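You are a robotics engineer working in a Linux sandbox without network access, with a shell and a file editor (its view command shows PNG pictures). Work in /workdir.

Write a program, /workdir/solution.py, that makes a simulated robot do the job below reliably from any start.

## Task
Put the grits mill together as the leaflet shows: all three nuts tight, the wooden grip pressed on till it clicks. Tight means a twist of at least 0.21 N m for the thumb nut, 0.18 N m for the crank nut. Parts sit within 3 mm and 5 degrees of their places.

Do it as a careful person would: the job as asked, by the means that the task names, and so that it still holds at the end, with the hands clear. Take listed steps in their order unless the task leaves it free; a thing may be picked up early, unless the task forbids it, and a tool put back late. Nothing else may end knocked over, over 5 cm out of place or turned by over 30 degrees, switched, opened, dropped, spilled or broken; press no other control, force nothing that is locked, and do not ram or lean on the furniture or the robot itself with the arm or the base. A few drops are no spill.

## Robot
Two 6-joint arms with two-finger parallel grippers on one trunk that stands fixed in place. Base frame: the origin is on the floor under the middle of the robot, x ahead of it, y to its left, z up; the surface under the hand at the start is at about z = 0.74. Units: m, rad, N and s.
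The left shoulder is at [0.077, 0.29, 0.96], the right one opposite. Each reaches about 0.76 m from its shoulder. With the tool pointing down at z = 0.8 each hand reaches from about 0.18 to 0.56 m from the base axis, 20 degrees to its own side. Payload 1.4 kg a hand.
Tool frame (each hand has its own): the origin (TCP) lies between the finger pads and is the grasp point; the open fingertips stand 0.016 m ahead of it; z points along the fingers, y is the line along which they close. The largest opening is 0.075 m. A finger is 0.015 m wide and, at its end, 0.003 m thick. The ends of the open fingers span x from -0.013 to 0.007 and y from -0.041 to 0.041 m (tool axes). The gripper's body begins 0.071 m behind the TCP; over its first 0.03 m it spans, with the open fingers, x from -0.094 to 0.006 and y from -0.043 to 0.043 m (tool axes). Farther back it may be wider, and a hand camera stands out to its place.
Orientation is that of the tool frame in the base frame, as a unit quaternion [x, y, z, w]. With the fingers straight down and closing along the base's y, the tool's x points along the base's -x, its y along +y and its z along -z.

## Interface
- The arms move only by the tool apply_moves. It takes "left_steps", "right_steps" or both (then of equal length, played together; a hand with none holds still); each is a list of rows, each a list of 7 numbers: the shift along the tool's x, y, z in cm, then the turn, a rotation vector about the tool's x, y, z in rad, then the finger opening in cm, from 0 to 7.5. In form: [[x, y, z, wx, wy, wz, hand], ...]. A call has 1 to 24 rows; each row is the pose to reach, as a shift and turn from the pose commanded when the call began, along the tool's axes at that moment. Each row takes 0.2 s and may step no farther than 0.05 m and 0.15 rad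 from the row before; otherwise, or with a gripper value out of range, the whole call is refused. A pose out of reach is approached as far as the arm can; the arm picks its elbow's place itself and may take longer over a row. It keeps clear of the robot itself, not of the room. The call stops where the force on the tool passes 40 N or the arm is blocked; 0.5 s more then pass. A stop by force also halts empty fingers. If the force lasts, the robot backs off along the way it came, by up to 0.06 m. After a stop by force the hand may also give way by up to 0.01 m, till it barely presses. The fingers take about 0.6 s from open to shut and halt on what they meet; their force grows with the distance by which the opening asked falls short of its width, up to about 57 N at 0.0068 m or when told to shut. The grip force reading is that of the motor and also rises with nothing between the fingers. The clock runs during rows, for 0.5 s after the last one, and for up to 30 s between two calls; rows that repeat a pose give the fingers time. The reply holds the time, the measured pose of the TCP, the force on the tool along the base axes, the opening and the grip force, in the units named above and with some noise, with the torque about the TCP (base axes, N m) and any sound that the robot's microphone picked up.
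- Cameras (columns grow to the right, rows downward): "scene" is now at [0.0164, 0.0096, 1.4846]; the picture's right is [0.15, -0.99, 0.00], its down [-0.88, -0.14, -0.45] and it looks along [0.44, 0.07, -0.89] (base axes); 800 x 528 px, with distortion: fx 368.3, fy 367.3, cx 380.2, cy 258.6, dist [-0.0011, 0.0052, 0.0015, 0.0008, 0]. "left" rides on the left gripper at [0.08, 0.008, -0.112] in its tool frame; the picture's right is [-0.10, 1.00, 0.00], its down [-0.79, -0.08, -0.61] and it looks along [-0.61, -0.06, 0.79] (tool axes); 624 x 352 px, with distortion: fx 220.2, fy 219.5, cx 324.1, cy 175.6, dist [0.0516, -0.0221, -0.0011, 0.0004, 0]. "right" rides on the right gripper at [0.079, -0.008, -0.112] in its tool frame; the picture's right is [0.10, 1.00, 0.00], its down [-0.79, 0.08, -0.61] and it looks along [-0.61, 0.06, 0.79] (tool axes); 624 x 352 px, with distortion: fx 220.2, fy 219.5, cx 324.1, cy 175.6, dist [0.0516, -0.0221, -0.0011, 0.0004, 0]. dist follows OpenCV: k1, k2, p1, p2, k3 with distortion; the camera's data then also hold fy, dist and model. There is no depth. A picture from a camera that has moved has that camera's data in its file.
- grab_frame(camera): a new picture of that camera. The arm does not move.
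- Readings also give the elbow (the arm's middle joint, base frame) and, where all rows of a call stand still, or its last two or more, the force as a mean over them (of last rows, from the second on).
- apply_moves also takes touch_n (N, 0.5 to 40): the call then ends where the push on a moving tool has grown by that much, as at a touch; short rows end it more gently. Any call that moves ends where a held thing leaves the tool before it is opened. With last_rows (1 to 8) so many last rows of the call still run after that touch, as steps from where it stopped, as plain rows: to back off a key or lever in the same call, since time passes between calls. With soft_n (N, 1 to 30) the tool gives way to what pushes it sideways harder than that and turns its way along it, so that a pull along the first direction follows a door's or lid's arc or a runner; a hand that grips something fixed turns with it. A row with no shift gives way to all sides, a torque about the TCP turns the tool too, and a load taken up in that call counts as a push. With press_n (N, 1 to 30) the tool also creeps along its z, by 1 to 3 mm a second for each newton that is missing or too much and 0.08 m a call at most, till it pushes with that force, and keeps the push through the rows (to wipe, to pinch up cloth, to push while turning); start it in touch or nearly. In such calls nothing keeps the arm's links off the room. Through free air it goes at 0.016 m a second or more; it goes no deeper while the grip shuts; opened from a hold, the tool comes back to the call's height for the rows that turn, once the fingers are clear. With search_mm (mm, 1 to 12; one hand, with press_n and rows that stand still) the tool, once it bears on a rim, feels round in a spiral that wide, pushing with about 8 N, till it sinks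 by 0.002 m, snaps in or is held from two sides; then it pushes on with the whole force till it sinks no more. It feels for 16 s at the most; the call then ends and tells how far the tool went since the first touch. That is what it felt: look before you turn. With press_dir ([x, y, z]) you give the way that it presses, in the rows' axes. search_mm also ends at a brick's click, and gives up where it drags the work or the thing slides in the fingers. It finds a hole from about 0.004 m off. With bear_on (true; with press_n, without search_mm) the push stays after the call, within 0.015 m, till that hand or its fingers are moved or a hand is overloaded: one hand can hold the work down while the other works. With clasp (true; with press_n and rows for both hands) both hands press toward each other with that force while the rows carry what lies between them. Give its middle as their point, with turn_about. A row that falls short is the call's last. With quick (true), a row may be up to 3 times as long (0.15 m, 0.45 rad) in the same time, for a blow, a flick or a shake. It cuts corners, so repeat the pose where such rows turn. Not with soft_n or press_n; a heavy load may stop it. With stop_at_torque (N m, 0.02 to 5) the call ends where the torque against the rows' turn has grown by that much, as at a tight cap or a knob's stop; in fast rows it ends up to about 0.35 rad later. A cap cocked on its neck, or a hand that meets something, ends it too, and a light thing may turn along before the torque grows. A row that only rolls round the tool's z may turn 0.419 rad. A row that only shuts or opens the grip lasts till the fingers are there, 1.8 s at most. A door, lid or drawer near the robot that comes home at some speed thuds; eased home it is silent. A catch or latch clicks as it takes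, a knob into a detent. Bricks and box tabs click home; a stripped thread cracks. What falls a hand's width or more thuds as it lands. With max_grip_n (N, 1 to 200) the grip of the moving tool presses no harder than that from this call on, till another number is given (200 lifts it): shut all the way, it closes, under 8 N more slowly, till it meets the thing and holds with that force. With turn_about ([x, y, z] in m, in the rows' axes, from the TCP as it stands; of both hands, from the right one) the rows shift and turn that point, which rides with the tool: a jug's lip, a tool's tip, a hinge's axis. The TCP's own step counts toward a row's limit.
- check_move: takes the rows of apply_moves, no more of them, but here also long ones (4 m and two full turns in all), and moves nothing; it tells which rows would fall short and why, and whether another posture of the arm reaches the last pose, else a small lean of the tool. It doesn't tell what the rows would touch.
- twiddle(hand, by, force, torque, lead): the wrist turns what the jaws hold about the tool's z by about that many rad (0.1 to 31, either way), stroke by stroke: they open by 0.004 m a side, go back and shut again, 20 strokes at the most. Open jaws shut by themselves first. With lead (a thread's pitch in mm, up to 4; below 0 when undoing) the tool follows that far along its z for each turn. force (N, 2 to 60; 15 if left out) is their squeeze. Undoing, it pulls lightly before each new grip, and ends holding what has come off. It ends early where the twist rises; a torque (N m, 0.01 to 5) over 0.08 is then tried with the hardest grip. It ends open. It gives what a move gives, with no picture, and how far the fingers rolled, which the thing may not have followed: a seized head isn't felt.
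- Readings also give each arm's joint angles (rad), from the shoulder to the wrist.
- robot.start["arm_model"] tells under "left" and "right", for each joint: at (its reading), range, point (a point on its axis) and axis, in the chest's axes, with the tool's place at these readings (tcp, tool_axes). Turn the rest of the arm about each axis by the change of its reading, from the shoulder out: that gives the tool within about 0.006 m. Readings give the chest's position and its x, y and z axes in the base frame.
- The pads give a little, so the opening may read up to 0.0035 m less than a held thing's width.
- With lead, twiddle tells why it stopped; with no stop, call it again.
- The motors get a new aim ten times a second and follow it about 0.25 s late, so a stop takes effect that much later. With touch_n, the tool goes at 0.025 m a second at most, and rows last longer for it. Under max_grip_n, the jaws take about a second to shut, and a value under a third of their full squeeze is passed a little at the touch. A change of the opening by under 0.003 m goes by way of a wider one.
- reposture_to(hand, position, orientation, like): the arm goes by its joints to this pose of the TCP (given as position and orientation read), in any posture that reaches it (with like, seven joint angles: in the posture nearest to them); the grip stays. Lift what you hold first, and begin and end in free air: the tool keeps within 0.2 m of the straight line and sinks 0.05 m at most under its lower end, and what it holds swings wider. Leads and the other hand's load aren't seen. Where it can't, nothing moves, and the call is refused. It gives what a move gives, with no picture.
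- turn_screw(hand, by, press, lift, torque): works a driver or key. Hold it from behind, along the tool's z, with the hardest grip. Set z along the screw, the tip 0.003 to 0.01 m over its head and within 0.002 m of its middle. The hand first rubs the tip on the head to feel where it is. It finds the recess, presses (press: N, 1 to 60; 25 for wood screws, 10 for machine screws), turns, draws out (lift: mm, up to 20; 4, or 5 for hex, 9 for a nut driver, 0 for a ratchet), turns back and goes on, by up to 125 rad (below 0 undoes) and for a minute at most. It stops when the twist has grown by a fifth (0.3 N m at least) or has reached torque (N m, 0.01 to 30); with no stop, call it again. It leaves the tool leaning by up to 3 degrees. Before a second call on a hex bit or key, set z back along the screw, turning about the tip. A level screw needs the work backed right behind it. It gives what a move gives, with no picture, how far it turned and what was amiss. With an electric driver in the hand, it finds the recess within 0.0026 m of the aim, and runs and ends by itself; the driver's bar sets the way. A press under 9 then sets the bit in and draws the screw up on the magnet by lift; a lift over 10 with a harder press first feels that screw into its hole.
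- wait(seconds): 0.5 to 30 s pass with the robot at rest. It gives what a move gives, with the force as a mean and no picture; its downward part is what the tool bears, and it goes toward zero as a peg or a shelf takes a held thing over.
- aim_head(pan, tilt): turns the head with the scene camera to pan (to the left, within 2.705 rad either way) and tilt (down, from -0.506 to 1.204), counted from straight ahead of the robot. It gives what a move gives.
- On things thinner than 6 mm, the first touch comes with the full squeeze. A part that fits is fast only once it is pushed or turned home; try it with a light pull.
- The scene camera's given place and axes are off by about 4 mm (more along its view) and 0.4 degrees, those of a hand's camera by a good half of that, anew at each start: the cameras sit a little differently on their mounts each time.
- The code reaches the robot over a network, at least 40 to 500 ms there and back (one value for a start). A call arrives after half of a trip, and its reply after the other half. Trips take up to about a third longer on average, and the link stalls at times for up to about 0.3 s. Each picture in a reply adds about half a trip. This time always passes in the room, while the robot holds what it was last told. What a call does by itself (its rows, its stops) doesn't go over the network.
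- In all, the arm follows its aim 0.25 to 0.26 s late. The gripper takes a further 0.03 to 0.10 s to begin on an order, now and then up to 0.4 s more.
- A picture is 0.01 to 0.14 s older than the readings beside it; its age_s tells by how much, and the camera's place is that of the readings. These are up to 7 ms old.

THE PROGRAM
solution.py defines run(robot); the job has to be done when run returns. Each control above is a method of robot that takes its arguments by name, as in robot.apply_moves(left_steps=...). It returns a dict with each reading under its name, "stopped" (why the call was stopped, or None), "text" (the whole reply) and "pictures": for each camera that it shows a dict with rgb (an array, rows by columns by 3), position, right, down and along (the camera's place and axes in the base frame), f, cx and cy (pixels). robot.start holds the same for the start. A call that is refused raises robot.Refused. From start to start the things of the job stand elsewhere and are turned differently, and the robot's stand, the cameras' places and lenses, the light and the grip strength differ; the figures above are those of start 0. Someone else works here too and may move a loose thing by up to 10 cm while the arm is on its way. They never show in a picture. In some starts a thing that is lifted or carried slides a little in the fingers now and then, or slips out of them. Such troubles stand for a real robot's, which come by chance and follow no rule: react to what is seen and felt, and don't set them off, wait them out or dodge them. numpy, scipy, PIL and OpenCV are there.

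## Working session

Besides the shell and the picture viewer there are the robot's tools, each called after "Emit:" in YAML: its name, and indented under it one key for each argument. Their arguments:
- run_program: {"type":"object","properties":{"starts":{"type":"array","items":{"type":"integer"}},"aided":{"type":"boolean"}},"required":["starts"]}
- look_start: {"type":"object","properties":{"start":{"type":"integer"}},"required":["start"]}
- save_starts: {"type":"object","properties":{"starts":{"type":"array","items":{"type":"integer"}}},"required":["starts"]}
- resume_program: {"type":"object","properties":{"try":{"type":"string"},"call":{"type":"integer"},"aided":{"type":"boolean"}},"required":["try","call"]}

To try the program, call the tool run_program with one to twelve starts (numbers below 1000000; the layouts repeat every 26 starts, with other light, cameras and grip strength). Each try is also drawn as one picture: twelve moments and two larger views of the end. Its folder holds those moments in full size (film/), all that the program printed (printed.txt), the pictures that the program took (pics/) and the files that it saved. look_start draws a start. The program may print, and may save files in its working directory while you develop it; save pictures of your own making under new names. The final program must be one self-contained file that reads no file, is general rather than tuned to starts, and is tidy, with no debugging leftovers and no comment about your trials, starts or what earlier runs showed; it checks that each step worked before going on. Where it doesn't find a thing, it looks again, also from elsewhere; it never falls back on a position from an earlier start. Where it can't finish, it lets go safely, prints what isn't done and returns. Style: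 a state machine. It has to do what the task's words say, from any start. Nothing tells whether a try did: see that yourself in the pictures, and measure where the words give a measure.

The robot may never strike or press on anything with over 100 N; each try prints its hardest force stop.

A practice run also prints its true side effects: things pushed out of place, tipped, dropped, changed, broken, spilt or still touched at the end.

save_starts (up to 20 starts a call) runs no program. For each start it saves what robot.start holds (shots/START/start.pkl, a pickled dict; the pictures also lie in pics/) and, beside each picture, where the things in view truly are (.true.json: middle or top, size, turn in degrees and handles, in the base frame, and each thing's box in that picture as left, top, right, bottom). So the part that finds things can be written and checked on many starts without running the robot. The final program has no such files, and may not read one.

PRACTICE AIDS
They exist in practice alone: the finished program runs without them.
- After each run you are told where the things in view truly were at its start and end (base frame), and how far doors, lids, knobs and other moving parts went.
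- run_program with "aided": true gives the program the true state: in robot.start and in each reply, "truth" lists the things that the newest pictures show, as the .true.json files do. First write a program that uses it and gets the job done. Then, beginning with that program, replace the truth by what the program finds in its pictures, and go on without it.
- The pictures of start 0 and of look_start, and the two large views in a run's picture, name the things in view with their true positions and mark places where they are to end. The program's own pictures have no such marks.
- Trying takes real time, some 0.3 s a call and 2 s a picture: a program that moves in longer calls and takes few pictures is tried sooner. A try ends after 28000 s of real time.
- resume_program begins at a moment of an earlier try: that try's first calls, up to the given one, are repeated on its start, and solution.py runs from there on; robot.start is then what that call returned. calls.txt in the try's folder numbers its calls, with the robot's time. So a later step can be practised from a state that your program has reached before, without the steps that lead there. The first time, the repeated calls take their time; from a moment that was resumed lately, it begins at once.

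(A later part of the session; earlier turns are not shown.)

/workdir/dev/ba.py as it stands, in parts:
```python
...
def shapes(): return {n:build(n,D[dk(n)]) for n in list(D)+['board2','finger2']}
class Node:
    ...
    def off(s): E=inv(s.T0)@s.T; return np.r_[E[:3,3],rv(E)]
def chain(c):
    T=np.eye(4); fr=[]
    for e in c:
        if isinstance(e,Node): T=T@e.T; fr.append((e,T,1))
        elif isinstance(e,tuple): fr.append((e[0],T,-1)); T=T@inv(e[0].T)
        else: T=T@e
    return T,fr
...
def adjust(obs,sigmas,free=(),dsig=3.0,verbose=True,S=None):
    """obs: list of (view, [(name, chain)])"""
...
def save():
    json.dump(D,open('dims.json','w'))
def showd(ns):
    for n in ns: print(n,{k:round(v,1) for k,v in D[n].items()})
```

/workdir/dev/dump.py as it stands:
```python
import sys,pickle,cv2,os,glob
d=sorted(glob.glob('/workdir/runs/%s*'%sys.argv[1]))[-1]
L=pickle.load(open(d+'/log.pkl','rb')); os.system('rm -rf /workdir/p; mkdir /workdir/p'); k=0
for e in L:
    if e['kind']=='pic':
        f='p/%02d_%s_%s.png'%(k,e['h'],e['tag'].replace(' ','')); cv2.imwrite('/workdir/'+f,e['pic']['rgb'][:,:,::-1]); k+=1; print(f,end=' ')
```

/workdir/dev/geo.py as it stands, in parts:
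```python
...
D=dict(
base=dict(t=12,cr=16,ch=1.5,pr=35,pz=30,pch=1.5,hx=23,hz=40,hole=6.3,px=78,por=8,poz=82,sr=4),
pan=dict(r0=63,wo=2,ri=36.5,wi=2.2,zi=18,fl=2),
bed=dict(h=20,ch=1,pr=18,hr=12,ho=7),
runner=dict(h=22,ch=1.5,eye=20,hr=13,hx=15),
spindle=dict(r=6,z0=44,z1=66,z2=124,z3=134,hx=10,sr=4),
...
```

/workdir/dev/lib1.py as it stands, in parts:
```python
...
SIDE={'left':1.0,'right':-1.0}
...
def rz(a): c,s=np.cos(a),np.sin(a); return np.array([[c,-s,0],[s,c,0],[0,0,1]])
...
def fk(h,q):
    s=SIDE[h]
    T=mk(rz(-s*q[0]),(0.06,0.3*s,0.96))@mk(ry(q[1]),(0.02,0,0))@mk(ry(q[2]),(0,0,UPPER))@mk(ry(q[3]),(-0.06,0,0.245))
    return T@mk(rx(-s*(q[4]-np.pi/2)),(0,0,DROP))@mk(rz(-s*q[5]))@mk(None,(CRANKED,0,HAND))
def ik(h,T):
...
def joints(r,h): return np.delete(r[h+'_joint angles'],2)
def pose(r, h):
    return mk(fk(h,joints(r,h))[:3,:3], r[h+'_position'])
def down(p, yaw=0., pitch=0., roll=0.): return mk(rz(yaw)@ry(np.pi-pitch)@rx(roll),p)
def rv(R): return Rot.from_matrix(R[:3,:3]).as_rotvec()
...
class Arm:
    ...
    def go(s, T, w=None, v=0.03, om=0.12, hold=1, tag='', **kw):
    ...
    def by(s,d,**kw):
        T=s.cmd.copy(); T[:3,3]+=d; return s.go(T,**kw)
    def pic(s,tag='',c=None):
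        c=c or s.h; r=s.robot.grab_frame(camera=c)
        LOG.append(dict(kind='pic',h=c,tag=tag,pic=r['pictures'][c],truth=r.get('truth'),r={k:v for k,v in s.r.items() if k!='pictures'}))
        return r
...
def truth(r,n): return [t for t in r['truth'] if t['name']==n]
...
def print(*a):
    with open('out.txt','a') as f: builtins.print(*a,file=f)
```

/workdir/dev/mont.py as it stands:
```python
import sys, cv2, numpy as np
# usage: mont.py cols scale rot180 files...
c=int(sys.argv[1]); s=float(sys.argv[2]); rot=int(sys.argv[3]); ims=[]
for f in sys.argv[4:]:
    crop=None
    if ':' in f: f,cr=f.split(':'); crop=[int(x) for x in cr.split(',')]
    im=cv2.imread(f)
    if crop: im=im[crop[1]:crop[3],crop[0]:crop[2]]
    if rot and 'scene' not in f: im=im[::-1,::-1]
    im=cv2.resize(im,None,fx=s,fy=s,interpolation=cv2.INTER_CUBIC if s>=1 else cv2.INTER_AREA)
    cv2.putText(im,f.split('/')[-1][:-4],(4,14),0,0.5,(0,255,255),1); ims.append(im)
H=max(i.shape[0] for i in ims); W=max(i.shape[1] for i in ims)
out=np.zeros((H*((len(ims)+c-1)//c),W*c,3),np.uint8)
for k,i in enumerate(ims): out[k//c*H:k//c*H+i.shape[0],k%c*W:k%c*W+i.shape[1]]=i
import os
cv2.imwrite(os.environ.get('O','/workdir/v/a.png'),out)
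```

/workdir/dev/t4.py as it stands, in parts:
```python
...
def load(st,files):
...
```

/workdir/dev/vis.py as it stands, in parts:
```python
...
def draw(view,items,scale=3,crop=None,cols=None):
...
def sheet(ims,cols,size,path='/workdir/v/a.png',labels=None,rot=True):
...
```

```bash
cd /workdir/dev; cat > t5.py <<'EOF'
from ba import *
obs=[o for o in pickle.load(open('/tmp/obs.pkl','rb')) if sum(c for s,c in o[0].score.values())>250]
print(len(obs))
ns=[n for n in D if n!='finger']
D['base'].update(t=10,pz=28,hz=38,poz=80,por=8); D['case'].update(e0=40,e1=45)
adjust(obs,[3,2.5,2,2,1.5,1.5,1,1,0.7,0.7],ns); print(); showd(ns); save()
pickle.dump(obs,open('/tmp/obs2.pkl','wb'))
EOF
cat > t6.py <<'EOF'
from ba import *
import sys
obs=pickle.load(open('/tmp/obs2.pkl','rb')); S=shapes(); ims=[]; lab=[]
for n in sys.argv[1:]:
    c=[]
    for j,(v,its) in enumerate(obs):
        for k,(m,ch) in enumerate(its):
            if m!=n: continue
            T=chain(ch)[0]; uv=v.px(app(T,S[n].p[::7])); 
            if T[2,3]<0.05 or uv.min()<0 or uv[:,0].max()>620 or uv[:,1].max()>350 or v.mask[uv[:,1].astype(int),uv[:,0].astype(int)].mean()>0.1 or v.score.get(n,(0,0))[1]<20: continue
            e=inv(T)[:3,3]; c.append((np.linalg.norm(e),e[2]/np.linalg.norm(e),j,k))
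    for key in (lambda a:a[0]*(0.5+a[1]),lambda a:a[0]*(0.1+a[1])**2.5):
        if not c: continue
        a=min(c,key=key); c.remove(a); v,its=obs[a[2]]
        ims.append(draw(v,[(S[m],chain(ch)[0]) for m,ch in its],6,crop=a[3])); lab.append(f'{n} {a[2]}')
sheet(ims,4,(470,390),labels=lab)
EOF
time python3 t5.py; python3 t6.py base pan bed runner case hopper crank thumb cap grip
```

```text
148
sg 3 inl 0.711; sg 2.5 inl 0.705; sg 2 inl 0.689; sg 2 inl 0.685; sg 1.5 inl 0.655; sg 1.5 inl 0.655; sg 1 inl 0.606; sg 1 inl 0.6; sg 0.7 inl 0.551; sg 0.7 inl 0.551; 
base {'t': 12.8, 'cr': 22.1, 'ch': 0.2, 'pr': 39.8, 'pz': 32.6, 'pch': -0.1, 'hx': 24.9, 'hz': 44.3, 'hole': 6.0, 'px': 78.2, 'por': 8.5, 'poz': 81.8, 'sr': 3.8}
pan {'r0': 63.5, 'wo': 2.4, 'ri': 43.5, 'wi': 0.1, 'zi': 18.1, 'fl': 2.7}
bed {'h': 19.6, 'ch': 1.0, 'pr': 19.1, 'hr': 12.0, 'ho': 7.1}
runner {'h': 21.1, 'ch': 0.2, 'eye': 20.9, 'hr': 13.9, 'hx': 14.5}
spindle {'r': 6.0, 'z0': 29.5, 'z1': 68.7, 'z2': 126.1, 'z3': 136.0, 'hx': 9.8, 'sr': 3.9}
case {'z1': 45.2, 'z2': 44.5, 'nr': 22.9, 'ni': 23.2, 'ew': 12.0, 'e0': 47.8, 'e1': 47.9, 'hx': 78.2, 'hr': 4.4}
hopper {'nr': 20.9, 'ni': 19.1, 'f0': 12.2, 'f1': 15.2, 'fr': 26.8, 'c0': 14.0, 'c1': 41.7, 'w': 2.6}
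crank {'t': 9.7, 'aw': 6.0, 'at': 9.1, 'px': 84.1, 'pr': 3.8, 'hx': 10.4, 'a0': 0.7}
thumb {'ho': 4.1, 'z0': 5.8, 'r0': 7.3, 'ch': 0.0}
cap {'z1': 12.8, 'rt': 10.2, 'r': 12.5}
grip {'r0': 10.6, 'z1': 18.3, 'r1': 10.7, 'z2': 31.6, 'z3': 30.8, 'rt': 9.5}
board {'cr': 11.9, 'sx': 80.2, 'sy': 70.1, 'sr': 13.6}
real	0m56.959s
user	0m55.936s
sys	0m1.203s
```

View /workdir/v/a.png

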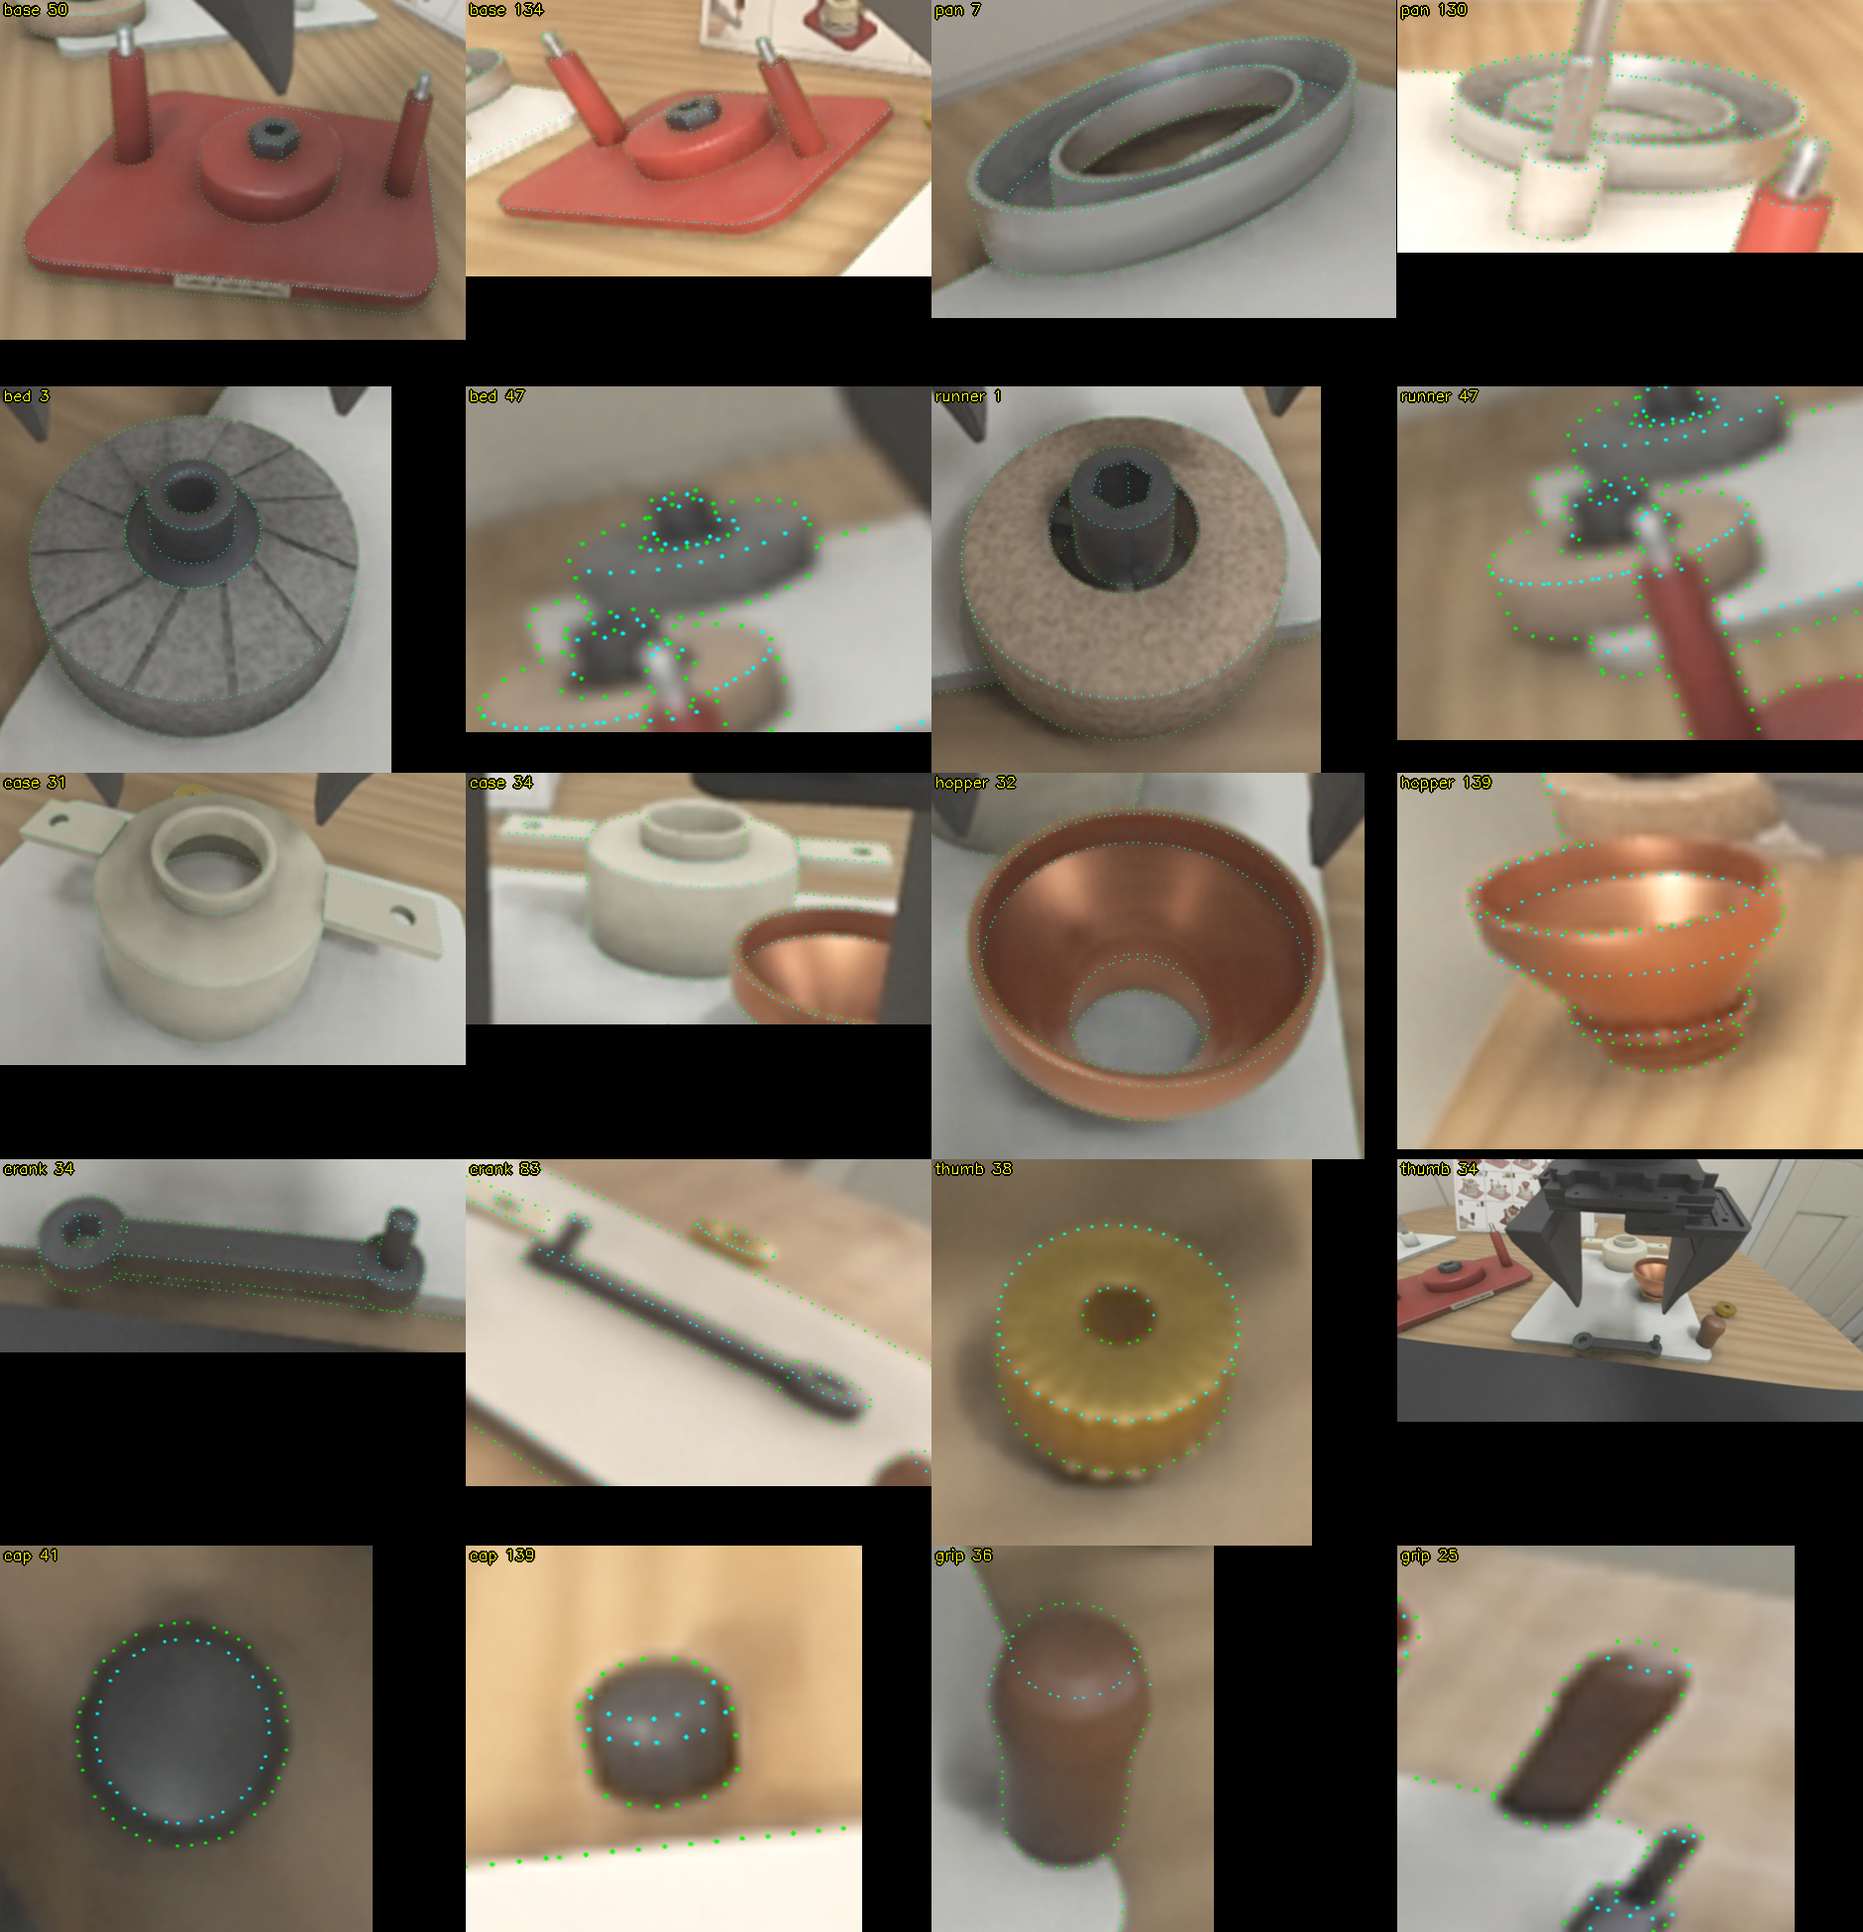

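```bash
cd /workdir/dev; cat > t7.py <<'EOF'
from ba import *
obs=pickle.load(open('/tmp/obs2.pkl','rb'))
def J(h,q):
    T=fk(h,q); o=[]
    for j in range(6):
        U=fk(h,q+1e-5*np.eye(6)[j]); o.append(np.r_[U[:3,3]-T[:3,3],rv(U[:3,:3]@T[:3,:3].T)]/1e-5)
    return np.array(o).T
cm={}
for f in glob.glob('../runs/00[45]*/log.pkl'):
    for e in pickle.load(open(f,'rb')):
        if e['kind']=='move': cm[tuple(e['r'][e['h']+'_joint angles'])]=ik(e['h'],e['cmd'])
rows=[]
for st in (0,22,25):
  for h in SIDE:
    R=[]
    for v,_ in obs:
        if v.st!=st or v.hand!=h: continue
        q=np.delete(v.r[h+'_joint angles'],2); e=np.r_[v.node.T[:3,3]-v.node.T0[:3,3],rv(v.node.T[:3,:3]@v.node.T0[:3,:3].T)]
        R.append(np.r_[q,e*1000,v.node.off()*1000,np.linalg.solve(J(h,q),e)*1000,(cm[tuple(v.r[h+'_joint angles'])]-q)*1000]); rows.append((st,h,R[-1]))
    R=np.array(R); print(st,h,len(R))
    for nm,k in (('world',6),('tool',12),('joint',18)): print('  ',nm,np.median(R[:,k:k+6],0).round(1),R[:,k:k+6].std(0).round(1))
    if st==22 and h=='left':
        for r in R: print(r[:6].round(1),r[18:24].round(0),r[24:].round(0))
pickle.dump(rows,open('/tmp/rows.pkl','wb'))
EOF
python3 t7.py
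```

```text
0 left 31
   world [-0.6  0.1 -0.4  5.6  8.8 -7.9] [ 1.3  2.1  1.5 10.5  5.7  3.3]
   tool [ 1.4 -0.5  0.1  2.2 11.3  8.5] [1.7 1.6 1.1 8.  6.5 4.5]
   joint [ 0.4  6.  -8.5 13.8  1.1 -8.7] [3.4 4.5 8.  6.1 6.  4.4]
0 right 31
   world [ -0.8  -1.   -0.3 -19.2  -7.4  10.8] [1.2 1.3 0.9 4.2 7.6 4.6]
   tool [  1.   -1.1  -0.4  15.4  -5.  -13.6] [ 1.3  1.   0.9  7.2 11.   2.9]
   joint [ 7.9 -5.6  4.8 -1.7 19.4 -5.7] [3.  5.9 7.3 7.2 5.6 2.8]
22 left 22
   world [ -1.5   2.8  -0.7 -18.3  32.1  -9.5] [ 2.1  2.9  1.4 13.5  6.4  5.1]
   tool [ 2.4  3.2  0.3 19.7 33.1  6.9] [ 2.2  2.   1.7 20.3 16.9  7.4]
   joint [-18.4  18.5 -20.5  29.8 -28.  -23.5] [ 7.1  9.1 15.   8.8  2.7  5.9]
[ 0.4  0.3  1.8  1.3  1.6 -0.9] [-34.  23. -30.  29. -24. -36.] [  4.  18. -20.  15.  10.  -9.]
[-0.2  0.3  1.7  1.1  1.5  0.2] [-15.  21. -23.  31. -30. -23.] [ -4. -21.   4.  -4. -10.  11.]
[0.4 0.4 1.5 1.2 1.9 1.2] [-13.  10. -13.  25. -27. -22.] [  0.  27. -32.  21.  14.  16.]
[ 0.8  0.8  1.   1.4  1.9 -1. ] [-26.  19. -31.  35. -24. -31.] [  5.  26. -15.   9. -12. -17.]
[0.3 0.8 0.9 1.3 1.8 1. ] [-12.  21. -26.  36. -28. -19.] [ -4. -18. -15.   5. -11.  11.]
[0.1 0.7 1.1 1.3 1.4 1.1] [-15.  26. -39.  46. -28. -19.] [  0. -18.  -6.   4. -16.  10.]
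[-0.   0.5  1.4  1.2  1.5 -0.2] [-16.  27. -34.  40. -30. -26.] [ -5. -25.  13. -11.  10. -13.]
[0.5 0.4 1.5 1.4 1.6 0.8] [-18.  12. -18.  27. -25. -23.] [ -0.  15. -12.   7.   8.  13.]
[0.1 0.2 1.8 0.9 2.  1.3] [-13.  18. -15.  24. -31. -22.] [ -3. -17.   8.  -9.  17.  11.]
[-0.   0.4  1.5  0.9  1.3 -0.5] [-15.  22. -29.  39. -26. -24.] [ -2.  20. -21.  15.  -9. -15.]
[ 0.5  0.1  1.9  1.1  1.5 -0.4] [-31.  12.  -9.  25. -28. -35.] [-7. -4.  1.  8. 11.  3.]
[-0.3  0.4  1.4  1.1  1.5  0. ] [-14.  28. -36.  42. -30. -19.] [  4.  23. -24.  12.  -8.  16.]
[0.1 0.2 1.7 1.1 1.8 0.9] [-14.  12. -11.  24. -31. -21.] [  4. -15.   4.  14.  15.  19.]
[-0.  -0.2  2.1  1.   1.7  0.6] [-20.  12.  -6.  19. -32. -28.] [ -0.   8.   3. -12. -12.  -6.]
[ 0.5  0.2  1.8  0.9  1.4 -0. ] [-27.  10.  -7.  29. -27. -30.] [  7.  17. -24.  17.  -9.  -9.]
[0.6 0.5 1.4 1.  1.7 1.2] [-19.   8.  -7.  27. -27. -22.] [  8.  21. -17.  13.  12.  13.]
[0.9 0.7 1.1 1.2 2.  0.7] [-20.   1.   6.  18. -28. -24.] [  2.  18. -11.   6.  15.  -5.]
[-0.1  0.4  1.4  1.1  1.7  0.3] [-19.  19. -27.  36. -34. -25.] [  6.  24. -31.  21.  -8.  -7.]
[-0.1  0.6  1.1  1.4  1.1 -1.4] [-20.  39. -57.  48. -23. -23.] [  6.  17. -10.   6. -13. -11.]
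[ 0.5 -0.   1.9  1.1  1.6 -0.6] [-37.  13. -11.  30. -31. -42.] [  7. -11.  14.  -9.  17.  19.]
[0.9 0.4 1.5 1.2 1.8 0.7] [-26.   2.   1.  22. -26. -25.] [  3.  20. -20.  15.  12.  14.]
[-0.2  0.3  1.6  0.9  1.2 -0.5] [-17.  30. -40.  47. -28. -22.] [  5.  22. -19.  12. -14. -11.]
22 right 20
   world [  0.8  -4.6  -3.1 -43.   25.7  29.5] [ 2.1  4.   1.8 14.9 14.9  4.9]
   tool [  2.1  -3.3   2.   27.5  37.8 -35.1] [ 3.7  3.3  1.5 24.7 20.4  7.1]
   joint [  3.9  32.8 -33.2  40.8  29.4 -30.7] [ 9.   8.6 21.  14.1  4.6  8.7]
25 left 22
   world [ -2.    0.3   0.1 -30.1 -19.6  46.5] [ 1.3  1.8  1.3  7.9 13.2  5.4]
   tool [  1.5  -1.1  -0.3  21.  -25.  -49.9] [ 1.4  1.9  1.6 17.9 13.1  4.4]
   joint [-15.5 -29.4  36.  -30.8 -25.   35.4] [ 7.8  6.2 12.9 11.7  5.8  7.3]
25 right 22
   world [ -0.6  -1.3  -0.4 -22.5  -3.1  35.4] [ 2.   1.8  0.9  8.4 11.6  4. ]
   tool [  1.8  -1.7  -0.2  15.8   6.2 -39.2] [1.3 1.1 0.9 7.5 9.7 4.1]
   joint [  9.4   1.6   1.9   3.1  20.9 -29.2] [3.2 5.  6.4 6.3 6.8 2.8]
```

```bash
cd /workdir/dev; cat > t8.py <<'EOF'
from ba import *
rows=pickle.load(open('/tmp/rows.pkl','rb'))
def J(h,q):
    T=fk(h,q); o=[]
    for j in range(6):
        U=fk(h,q+1e-5*np.eye(6)[j]); o.append(np.r_[U[:3,3]-T[:3,3],rv(U[:3,:3]@T[:3,:3].T)]/1e-5)
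    return np.array(o).T
Z=np.zeros((3,3)); I=np.eye(3)
def feats(h,r):
    q=r[:6]; j=J(h,q); T=fk(h,q); R=T[:3,:3]; A=rz(-SIDE[h]*q[0])
    return dict(J=j,Jw=np.vstack([j[:3]*0,j[3:]]),Jv=np.vstack([j[:3],j[3:]*0]),tp=np.vstack([R,Z]),tr=np.vstack([Z,R]),wp=np.vstack([I,Z]),wr=np.vstack([Z,I]),ar=np.vstack([Z,A]),ap=np.vstack([A,Z]),bl=j*np.sign(r[24:30]),sag=(j*j[2])[:,1:4])
W=np.array([1,1,1,.25,.25,.25])
for m in (['J','tp'],['J','tp','wp'],['J','tp','wp','wr'],['J','tp','wp','bl'],['J','tp','wp','sag'],['Jw','Jv','tp'],['ar','ap','tp'],['Jw','Jv','tp','wp','wr','tr'],['Jw','Jv','tp','wp','wr','tr','bl','sag']):
    res=[];xs=[]
    for st in (0,22,25):
      for h in SIDE:
        R=[r for s,g,r in rows if s==st and g==h]
        A=np.vstack([np.hstack([feats(h,r)[k] for k in m])*W[:,None] for r in R]); b=np.concatenate([r[6:12]*W for r in R])
        x=np.linalg.solve(A.T@A+np.eye(A.shape[1])*0.25/30**2,A.T@b); res.append((b-A@x).reshape(-1,6)/W); xs.append(x)
    print(m,np.vstack(res).std(0).round(2))
    if m in(['J','tp','wp','bl'],['Jw','Jv','tp']): print(np.array(xs).round(1))
EOF
python3 t8.py
```

```text
['J', 'tp'] [1.3  1.92 1.16 5.63 4.88 3.02]
['J', 'tp', 'wp'] [0.61 0.83 0.86 5.46 4.6  3.  ]
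['J', 'tp', 'wp', 'wr'] [0.6  0.8  0.91 3.21 4.3  2.92]
['J', 'tp', 'wp', 'bl'] [0.6  0.63 0.84 5.05 4.06 2.23]
[[  0.7  -0.4   2.5  10.8   1.   -8.7   0.5  -1.6  -2.8   3.4   0.4  -2.4  -1.8  -0.4  -0.3  -1.7  -1.6  -1.6]
 [  5.2   0.1   0.8  -1.9  19.2  -8.9   0.7   0.2  -3.3   0.1   0.4  -3.1  -1.8  -0.2   0.3  -1.9  -1.5  -1.7]
 [ -6.5   2.3  -0.9  28.  -26.8 -12.3   1.9   1.4  -2.7   6.8   2.8  -2.7  -1.5  -1.2  -0.2  -0.8  -0.4   0.4]
 [ 12.2  -3.7   5.8  38.7  30.5 -22.6   0.2   0.2  -2.2  10.9   0.4  -4.4  -0.7   1.2   1.7  -0.1   0.    1.2]
 [ -6.9   1.9  -1.2 -24.5 -23.8  42.    1.1   0.6  -1.4  -6.5   3.3  -0.4  -2.   -0.   -0.5  -2.5  -2.4  -1.2]
 [  5.7   1.2  10.3  -6.8  18.5 -33.    1.   -0.5  -2.    0.9   1.8   0.7  -1.1  -0.7  -0.6  -1.5  -3.6  -1.6]]
['J', 'tp', 'wp', 'sag'] [0.58 0.77 0.8  5.39 3.29 3.  ]
['Jw', 'Jv', 'tp'] [1.15 1.93 0.99 5.53 4.53 3.  ]
[[  0.2   4.1   4.1   4.1   0.6  -8.6  -1.9  10.7  -5.2   7.    4.5   0.1   0.4  -1.5  -2.1]
 [  2.1  -0.5  -0.5  -0.5  18.9 -11.6   2.4   5.1   6.5 -10.2  11.1  -0.    0.3  -0.2  -3.1]
 [ -6.5   9.6   9.6   9.6 -26.8 -11.8 -15.    6.7 -15.6  20.  -21.6  -0.1   2.7   2.4   2.1]
 [ 14.3  13.4  13.4  13.4  30.9 -20.9   8.9  14.4 -10.3  14.3  39.6  -0.    0.7  -0.9   0.3]
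 [ -4.7  -8.1  -8.1  -8.1 -23.2  45.1 -12.5   1.9  12.8 -11.3 -23.9   0.    0.   -1.1  -4.2]
 [  0.3   1.3   1.3   1.3  17.8 -38.1   5.9   1.8  10.9 -15.1   9.6  -0.1   1.3  -2.1  -3.3]]
['ar', 'ap', 'tp'] [1.03 2.06 1.18 6.77 6.59 4.54]
['Jw', 'Jv', 'tp', 'wp', 'wr', 'tr'] [0.6  0.79 0.84 2.63 3.89 2.96]
['Jw', 'Jv', 'tp', 'wp', 'wr', 'tr', 'bl', 'sag'] [0.47 0.54 0.75 1.58 2.02 2.1 ]
```

```bash
cd /workdir
cat dev/lib1.py > solution.py; cat >> solution.py <<'EOF'
DB=np.array([5,16,14,19,10,9])/1000
def exact(A,T,n=2,**kw):
    qt=ik(A.h,T)
    for i in range(n):
        q=joints(A.r,A.h); d=qt-q; off=np.clip(ik(A.h,A.cmd)-q,-DB,DB)
        qc=np.where(abs(d)>0.002,qt+DB*np.sign(d)*0.9,q+off)
        A.go(fk(A.h,qc),**kw); print('   miss',((pose(A.r,A.h)[:3,3]-T[:3,3])*1000).round(1),((qt-joints(A.r,A.h))*1000).round(0))
def main(robot):
    L=Arm(robot,'left'); R=Arm(robot,'right')
    tr={t['name']:np.array(t['centre']) for t in robot.start['truth'][::-1]}
    def tt(r,n): print('   truth',[(t['centre'],t['yaw'],t['tilt']) for t in truth(r,n)])
    R.go(down([0.36,-0.17,0.92],1.2,0.9))
    # bed stone, runner: pick, show, put back
    for n,z,yaw in (('bed stone',0.788,0.5),('runner stone',0.790,0)):
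        p=tr[n].copy(); p[2]=0.85; L.go(down(p,yaw),w=5); p[2]=z; exact(L,down(p,yaw)); L.go(L.cmd,w=0,tag='shut'); L.pic(n); L.by([0,0,0.1]); tt(L.r,n); L.pic(n)
        L.go(down([0.3,0.3,0.97],0,0.3)); L.go(down([0.38,-0.06,0.96],-1.2,1.2),tag='show'); tt(L.r,n); R.r=L.r; tt(R.pic(n),n); L.pic(n)
        L.go(down([0.3,0.3,0.97],0,0.3)); p[2]=0.82; L.go(down(p,yaw)); p[2]=z-0.03
        r=L.go(down(p,yaw),v=0.004,touch_n=5,tag='touch'); print(r['text'].split('\n')[0],r['text'].split('\n')[-2:]); L.go(L.cmd,tag='still'); L.go(L.cmd,w=5,tag='open'); L.by([0,0,0.1]); L.by([0,0,0.03]); L.by([0,0,-0.03])
        q=joints(L.r,'left'); L.cmd=fk('left',q+DB*[0,1,1,-1,0,0])
    R.go(down([0.3,-0.4,0.95]))
    n='grits mill base'; p=tr[n].copy(); yaw=np.radians(-34-60); p[2]=0.9; L.go(down([0.3,0.3,0.93])); L.go(down(p,yaw),w=4.5); p[2]=0.79; exact(L,down(p,yaw)); L.pic('base'); L.go(L.cmd,w=0,tag='shut')
    for i in range(4): L.by([0,0,0.012],v=0.004,hold=3); tt(L.r,n)
    L.pic('base'); L.by([0.0,0.07,0.0],v=0.01); tt(L.r,n); L.go(down(L.cmd[:3,3],yaw+0.7)); tt(L.r,n); L.by([0,0,-0.048],v=0.004);  L.go(L.cmd,w=4.5,tag='open'); L.by([0,0,0.12]); tt(L.pic('base'),n)
    L.go(down([0.36,0.17,0.92],-1.2,0.9))
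    for n,z,yaw in (('thumb nut',0.76,0),('crank grip',0.79,0)):
        p=tr[n].copy(); p[2]=0.85; R.go(down(p,yaw),w=5); p[2]=z; exact(R,down(p,yaw)); R.go(R.cmd,w=0,tag='shut'); R.by([0,0,0.1]); tt(R.r,n); R.pic(n)
        R.go(down([0.3,-0.3,0.97],0,0.3)); R.go(down([0.38,0.09,0.96],1.2,1.2),tag='show'); tt(R.r,n); L.r=R.r; L.pic(n)
        R.go(down([0.3,-0.3,0.97],0,0.3)); p[2]=0.82; R.go(down(p,yaw)); p[2]=z; R.go(down(p,yaw)); r=R.go(R.cmd,hold=8,press_n=5,tag='press'); print(r['text'].split('\n')[0],r['text'].split('\n')[-2:]); R.go(R.cmd,tag='still'); R.go(R.cmd,w=5,tag='open'); R.by([0,0,0.1]); R.by([0,0,0.03]); R.by([0,0,-0.03])
        q=joints(R.r,'right'); R.cmd=fk('right',q+DB*[0,1,1,-1,0,0])
EOF
```

```text
(no output)
```

Emit:
run_program:
  starts: [0]
  aided: true

```text
start 0: the program ran to its end; ended at 150 s after 94 calls; force stops 0; side effects: none; picture: runs/006_start0/film.png
truly, at the start (base frame, m): grits mill base middle [0.347, 0.074, 0.789], turned -34.0 degrees; meal pan middle [0.474, 0.516, 0.761], turned 105.0 degrees; bed stone middle [0.317, 0.49, 0.767], turned 29.0 degrees; mill spindle middle [0.474, 0.313, 0.821], turned -89.0 degrees; runner stone middle [0.277, 0.324, 0.769], turned -77.0 degrees; stone case middle [0.483, -0.205, 0.779], turned -90.0 degrees; hopper middle [0.361, -0.27, 0.777], turned 153.0 degrees; mill crank middle [0.246, -0.216, 0.764], turned -89.0 degrees; thumb nut middle [0.344, -0.382, 0.747], turned 30.0 degrees; thumb nut middle [0.57, -0.164, 0.747], turned -134.0 degrees; crank nut middle [0.212, -0.122, 0.748], turned 1.0 degrees; crank grip middle [0.271, -0.326, 0.77], turned 6.0 degrees; white board middle [0.395, -0.205, 0.745], turned -90.0 degrees; white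 board middle [0.402, 0.392, 0.76], turned -89.0 degrees; leaflet middle [0.734, 0.133, 0.873], turned -82.0 degrees
truly, at the end (base frame, m): grits mill base middle [0.347, 0.112, 0.789], turned -21.0 degrees; meal pan middle [0.474, 0.516, 0.761], turned 105.0 degrees; bed stone middle [0.326, 0.488, 0.767], turned 28.0 degrees; mill spindle middle [0.474, 0.313, 0.821], turned -89.0 degrees; runner stone middle [0.278, 0.321, 0.769], turned -77.0 degrees; stone case middle [0.483, -0.205, 0.779], turned -90.0 degrees; hopper middle [0.361, -0.27, 0.777], turned 153.0 degrees; mill crank middle [0.246, -0.216, 0.764], turned -89.0 degrees; thumb nut middle [0.351, -0.377, 0.747], turned 32.0 degrees; thumb nut middle [0.57, -0.164, 0.747], turned -134.0 degrees; crank nut middle [0.212, -0.122, 0.748], turned 1.0 degrees; crank grip middle [0.27, -0.321, 0.77], turned 6.0 degrees; white board middle [0.395, -0.205, 0.745], turned -90.0 degrees; white board middle [0.402, 0.392, 0.76], turned -89.0 degrees; leaflet middle [0.734, 0.133, 0.873], turned -82.0 degrees
```

```bash
cd /workdir; cut -c1-250 runs/006*/out.txt | sed -n '1,27p;54,100p'; python3 dev/dump.py 006; python3 dev/mont.py 4 1.5 1 $(for f in p/0[1-4]* p/06* p/0[89]* p/1[1-4]*; do echo $f:170,0,470,220; done)
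```

```text
r  t 3.4 cmd [ 0.36 -0.17  0.92] err [ 0.5 -1.   4.2] [-0.7  0.1 -0.9] F [-0.3, 0.0, 1.7] [-0.04, 0.09, -0.06] g 0.0751 0.0 
l  t 6.8 cmd [0.317 0.49  0.85 ] err [-3.2 -2.2  1.9] [0.4 0.4 0.3] F [-1.2, -1.3, 0.2] [0.02, 0.0, 0.0] g 0.05 0.2 
l  t 8.1 cmd [0.3141 0.4883 0.781 ] err [1.8 1.5 5.1] [ 0.9 -0.2  0.3] F [-0.1, -0.6, 0.4] [0.0, 0.06, 0.05] g 0.05 0.1 
   miss [-1.1 -0.2 -1.9] [  1.   1. -10.  12.  -2.  -1.]
l  t 9.1 cmd [0.3155 0.4893 0.7864] err [-0.4  0.2  1.8] [ 0.9 -0.2  0.1] F [-1.8, -0.2, 0.5] [0.04, -0.01, 0.03] g 0.05 0.1 
   miss [-1.9 -0.5  0.2] [ 1.  1. -2. -5. -2.  2.]
l shut t 10.5 cmd [0.3155 0.4893 0.7864] err [-0.4  1.2  2.4] [ 0.9 -0.1  0.1] F [-1.0, -1.0, 2.4] [0.14, -0.04, 0.04] g 0.0229 57.3 
l  t 12.1 cmd [0.3155 0.4893 0.8864] err [ -1.7  -1.7 -16. ] [-0.3  1.2  0.1] F [0.4, -0.7, -5.0] [0.04, -0.01, -0.02] g 0.0229 56.4 
   truth [([0.317, 0.485, 0.847], 29.0, 2)]
l  t 14.4 cmd [0.3  0.3  0.97] err [-0.4 -1.7 -3.8] [-0.4  1.2 -0.6] F [0.4, 0.8, -2.9] [0.03, 0.02, 0.01] g 0.0229 56.9 
l show t 17.8 cmd [ 0.38 -0.06  0.96] err [-12.7  19.8 -35.5] [5.3 6.  2. ] F [-1.1, 1.7, -3.3] [0.13, 0.05, 0.05] g 0.0229 56.7 
   truth [([0.377, -0.054, 0.909], -59.0, 61)]
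   truth [([0.377, -0.054, 0.91], -59.0, 61)]
l  t 21.3 cmd [0.3  0.3  0.97] err [-8.  -2.2 -8.4] [-0.6  1.7  0.3] F [-2.5, 0.6, -4.2] [-0.04, 0.0, 0.01] g 0.0229 56.8 
l  t 23.9 cmd [0.317 0.49  0.82 ] err [-2.  -3.9 -4.8] [-0.4  0.1 -0.2] F [-1.2, -1.3, -3.1] [-0.02, -0.01, -0.06] g 0.0229 57.0 
l touch t 26.9 cmd [0.317 0.49  0.758] err [ 4.6  0.6 31.2] [ 0.1 -0.9 -0.2] F [-0.5, -0.7, 0.2] [0.07, 0.14, 0.0] g 0.0229 56.7 stopped in row 12 (left hand): the force on the tool changed by as much as was asked; the commanded pose now lies on the 
t: 26.9 ['head pan, tilt: [0.152, 1.107]', "stopped in row 12 (left hand): the force on the tool changed by as much as was asked; the commanded pose now lies on the row's line, as far along as the tool got"]
l still t 27.9 cmd [0.317 0.49  0.758] err [ 4.6  0.6 31.3] [ 0.1 -0.9 -0.2] F [0.9, -0.7, 0.9] [0.07, 0.1, -0.03] g 0.0229 57.4 
l open t 29.0 cmd [0.317 0.49  0.758] err [ 4.5  0.7 31.3] [ 0.1 -0.9 -0.1] F [1.0, -0.3, 0.8] [-0.04, 0.03, -0.04] g 0.0497 0.1 
l  t 30.6 cmd [0.317 0.49  0.858] err [ 1.6 -2.1 22.1] [-0.5  0.  -0.2] F [-0.7, 0.2, -0.2] [0.02, -0.01, 0.03] g 0.0497 0.1 
l  t 31.8 cmd [0.317 0.49  0.888] err [ 1.2 -2.6 21.9] [-0.7  0.3 -0.2] F [-0.3, 0.6, -1.1] [0.04, 0.0, 0.02] g 0.0497 0.0 
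l  t 33.0 cmd [0.317 0.49  0.858] err [ 5.7  0.9 37.3] [ 0.5 -1.4 -0.2] F [0.5, -0.4, 0.4] [-0.05, 0.02, 0.0] g 0.0497 0.0 
l  t 34.9 cmd [0.277 0.324 0.85 ] err [-2.4 -0.9  0.8] [-0.7  1.2 -0.5] F [2.1, 1.0, -0.4] [-0.04, 0.05, -0.03] g 0.0497 0.0 
l  t 36.3 cmd [0.2732 0.3238 0.7849] err [-0.  -0.3  6.5] [-0.6 -0.3 -0.4] F [-0.2, 0.6, 1.7] [-0.03, 0.02, -0.04] g 0.0497 0.1 
   miss [-3.8 -0.5  1.4] [  1.  13. -12.  -6.   2.   4.]
l  t 37.3 cmd [0.284  0.3248 0.7881] err [-6.1 -0.6  3.4] [-0.6  0.3 -0.3] F [-1.5, -0.2, 0.0] [0.0, 0.0, -0.01] g 0.0497 0.0 
   miss [0.9 0.2 1.5] [ 2. 10. -1.  1.  2.  2.]
l  t 75.5 cmd [0.3499 0.0671 0.8106] err [ -5.7   9.3 -18.1] [1.4 1.  0.8] F [-2.1, 2.4, -11.6] [-0.13, -0.58, 0.06] g 0.0261 57.1 
   truth [([0.347, 0.074, 0.789], -34.0, 0)]
l  t 77.5 cmd [0.3499 0.0671 0.8226] err [ -5.3   9.3 -29.4] [1.4 1.  0.8] F [-2.0, 4.0, -18.2] [-0.01, -0.59, 0.08] g 0.0261 56.4 
   truth [([0.347, 0.074, 0.789], -34.0, 0)]
l  t 79.4 cmd [0.3499 0.0671 0.8346] err [ -5.4   9.5 -40.5] [1.4 1.1 0.9] F [-1.8, 3.4, -24.7] [0.09, -0.47, 0.09] g 0.0261 57.6 
   truth [([0.347, 0.074, 0.789], -34.0, 0)]
l  t 81.7 cmd [0.3499 0.1371 0.8346] err [ -1.8 -33.5 -39.4] [-5.6  2.1 -3.6] F [0.3, -8.2, -17.1] [-0.13, -0.48, -0.27] g 0.0259 57.1 
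   truth [([0.347, 0.095, 0.789], -40.0, 0)]
l  t 83.8 cmd [0.3499 0.1371 0.8346] err [ 5.6 -3.9 -3.7] [-1.1 -0.6 -4.4] F [-1.1, -1.1, 0.3] [0.0, -0.01, -0.01] g 0.0 44.0 stopped in row 7 (left hand): the held thing left the tool; the commanded pose is now the measured one
   truth [([0.347, 0.112, 0.789], -21.0, 0)]
l  t 87.2 cmd [0.3499 0.1371 0.7866] err [11.7 -8.6  4. ] [-1.9 -1.9 -5. ] F [1.1, 0.1, -0.1] [0.03, 0.01, -0.01] g 0.0 43.5 
l open t 88.5 cmd [0.3499 0.1371 0.7866] err [25.1 -1.3  5.1] [-0.5 -4.6 -4.9] F [2.7, 1.4, 2.9] [-0.09, 0.07, 0.03] g 0.0451 0.0 
l  t 90.1 cmd [0.3499 0.1371 0.9066] err [  6.1   0.4 -12.3] [-0.9  0.1 -5.6] F [1.5, -0.1, -0.4] [0.0, -0.03, 0.01] g 0.0453 0.0 
   truth [([0.347, 0.112, 0.789], -21.0, 0)]
l  t 92.5 cmd [0.36 0.17 0.92] err [  8.9  -2.2 -10.3] [-0.3  0.9 -4.8] F [1.2, -0.2, 0.3] [0.01, 0.02, 0.01] g 0.0453 0.1 
r  t 94.1 cmd [ 0.344 -0.382  0.85 ] err [-0.1 -0.4 11. ] [ 0.  -1.4  0.5] F [0.1, 0.6, 0.9] [0.05, 0.03, -0.03] g 0.05 0.0 
r  t 95.8 cmd [ 0.34   -0.3808  0.7538] err [ 2.1  1.1 10.5] [ 0.4 -1.4 -0. ] F [-0.5, -0.6, 0.2] [0.0, 0.01, 0.0] g 0.05 0.0 
   miss [-1.9  2.3  4.3] [ -2.  27. -23.   7.   4.  -6.]
r  t 96.8 cmd [ 0.3424 -0.3821  0.7586] err [-0.5  2.3  6.9] [ 0.4 -1.6 -0.8] F [-1.2, 0.6, 0.1] [0.02, -0.02, 0.0] g 0.05 0.1 
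   miss [-2.1  2.2  5.5] [ -2.  27. -17.  -4.   4.  -4.]
r shut t 98.0 cmd [ 0.3424 -0.3821  0.7586] err [1.1 1.9 7.8] [ 0.2 -1.6 -0.7] F [-0.4, -0.2, -0.1] [0.03, 0.01, -0.02] g 0.0266 57.1 
r  t 99.5 cmd [ 0.3424 -0.3821  0.8586] err [-4.   3.4 -3. ] [ 0.6  0.  -0.4] F [0.2, -0.6, -1.1] [0.01, 0.0, -0.03] g 0.0266 57.2 
   truth [([0.34, -0.379, 0.836], 32.0, 2)]
r  t 101.4 cmd [ 0.3  -0.3   0.97] err [2.5 0.5 6. ] [ 0.3 -2.   0.7] F [0.6, -0.9, -0.2] [0.01, 0.01, 0.03] g 0.0266 57.3 
r show t 105.0 cmd [0.38 0.09 0.96] err [-6.9 -6.5 -4.1] [-1.7  1.1 -1.3] F [-1.3, -1.4, -0.3] [-0.06, 0.02, -0.02] g 0.0266 57.5 
   truth [([0.381, 0.098, 0.946], 122.0, 65)]
r  t 108.6 cmd [ 0.3  -0.3   0.97] err [-5.7  5.7  1.6] [ 0.7 -0.9  0.1] F [-1.7, 1.0, -1.7] [-0.01, -0.01, 0.01] g 0.0266 56.9 
r  t 110.6 cmd [ 0.344 -0.382  0.82 ] err [-5.8  6.4  6.1] [ 0.5 -0.2 -0.3] F [-1.9, -0.1, -0.6] [0.03, -0.01, -0.02] g 0.0266 57.0 
r  t 112.0 cmd [ 0.344 -0.382  0.76 ] err [ 3.8  3.7 10.6] [ 0.2 -1.4 -0.2] F [-0.1, 0.2, -0.2] [0.01, 0.01, 0.0] g 0.0266 56.3 
r press t 114.4 cmd [ 0.344 -0.382  0.76 ] err [4.6 3.4 5.5] [ 0.1 -1.7 -0.2] F [0.7, 0.9, 7.1] [0.02, 0.02, -0.01] g 0.0266 56.9 
t: 114.4 ['chest axes: [[1.0, 0.0, 0.0001], [0.0, 1.0, -0.0001], [-0.0001, 0.0001, 1.0]]', 'head pan, tilt: [0.152, 1.107]']
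r still t 115.3 cmd [ 0.344 -0.382  0.76 ] err [4.6 3.4 5.5] [ 0.1 -1.7 -0.2] F [-1.3, 0.0, 7.3] [0.06, 0.07, 0.0] g 0.0266 57.3 
r open t 117.8 cmd [ 0.344 -0.382  0.76 ] err [5.  4.5 6. ] [ 0.3 -1.6  0. ] F [0.0, 0.1, 0.7] [0.01, 0.02, -0.01] g 0.0494 0.0 
r  t 119.3 cmd [ 0.344 -0.382  0.86 ] err [ -3.2   5.5 -11.9] [ 0.5 -0.1 -0. ] F [-0.4, -0.4, -0.7] [0.01, -0.03, -0.02] g 0.0494 0.1 
r  t 120.5 cmd [ 0.344 -0.382  0.89 ] err [ -3.3   5.3 -12.4] [ 0.5 -0.  -0. ] F [0.0, 0.4, -1.7] [0.01, -0.01, -0.01] g 0.0494 0.1 
r  t 121.7 cmd [ 0.344 -0.382  0.86 ] err [1.3 4.2 1. ] [ 0.1 -1.5 -0.1] F [-0.9, -0.4, -0.2] [0.02, 0.02, 0.02] g 0.0494 0.1 
r  t 123.0 cmd [ 0.271 -0.326  0.85 ] err [-2.2 -3.4 -0.5] [0.3 1.1 0.4] F [0.9, -0.9, 0.0] [0.06, 0.05, -0.03] g 0.0494 0.1 
r  t 124.4 cmd [ 0.2672 -0.3258  0.785 ] err [ 1.1 -3.8  4.8] [ 0.2 -0.5  0.1] F [0.7, -0.7, 0.6] [0.01, 0.03, 0.0] g 0.0494 0.0 
   miss [-2.7 -3.6 -0.2] [13.  6. -9.  2. -5. 11.]
r  t 125.4 cmd [ 0.2783 -0.3239  0.7881] err [-3.7 -5.3  2.9] [-0.7  0.2  0.3] F [-0.7, -0.9, -0.3] [-0.01, -0.01, 0.04] g 0.0494 0.1 
   miss [ 3.6 -3.2  1. ] [ 8.  2.  5.  6. -3. 10.]
r shut t 127.0 cmd [ 0.2783 -0.3239  0.7881] err [-3.8 -5.1  2.8] [-0.7  0.2  0.3] F [-1.4, -0.4, 0.4] [-0.03, -0.02, 0.01] g 0.024 56.9 
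r  t 128.6 cmd [ 0.2783 -0.3239  0.8881] err [-3.3 -4.7 -3.8] [-0.6  0.9  0.5] F [0.2, -1.3, -0.9] [0.01, -0.02, 0.05] g 0.024 57.0 
   truth [([0.271, -0.329, 0.864], 6.0, 8)]
r  t 130.1 cmd [ 0.3  -0.3   0.97] err [-0.5 -5.3 -3.4] [-0.5  0.5  0.6] F [0.8, 0.0, -1.4] [0.03, -0.04, 0.0] g 0.024 57.0 
r show t 133.6 cmd [0.38 0.09 0.96] err [ -3.  -10.4  -8. ] [-1.7  1.7 -1.3] F [-0.3, -1.8, 0.6] [-0.06, 0.03, -0.04] g 0.024 56.7 
   truth [([0.383, 0.095, 0.936], 81.0, 65)]
p/00_left_bedstone.png p/01_left_bedstone.png p/02_right_bedstone.png p/03_left_bedstone.png p/04_left_runnerstone.png p/05_left_runnerstone.png p/06_right_runnerstone.png p/07_left_runnerstone.png p/08_left_base.png p/09_left_base.png p/10_left_base.png p/11_right_thumbnut.png p/12_left_thumbnut.png p/13_right_crankgrip.png p/14_left_crankgrip.png 
```

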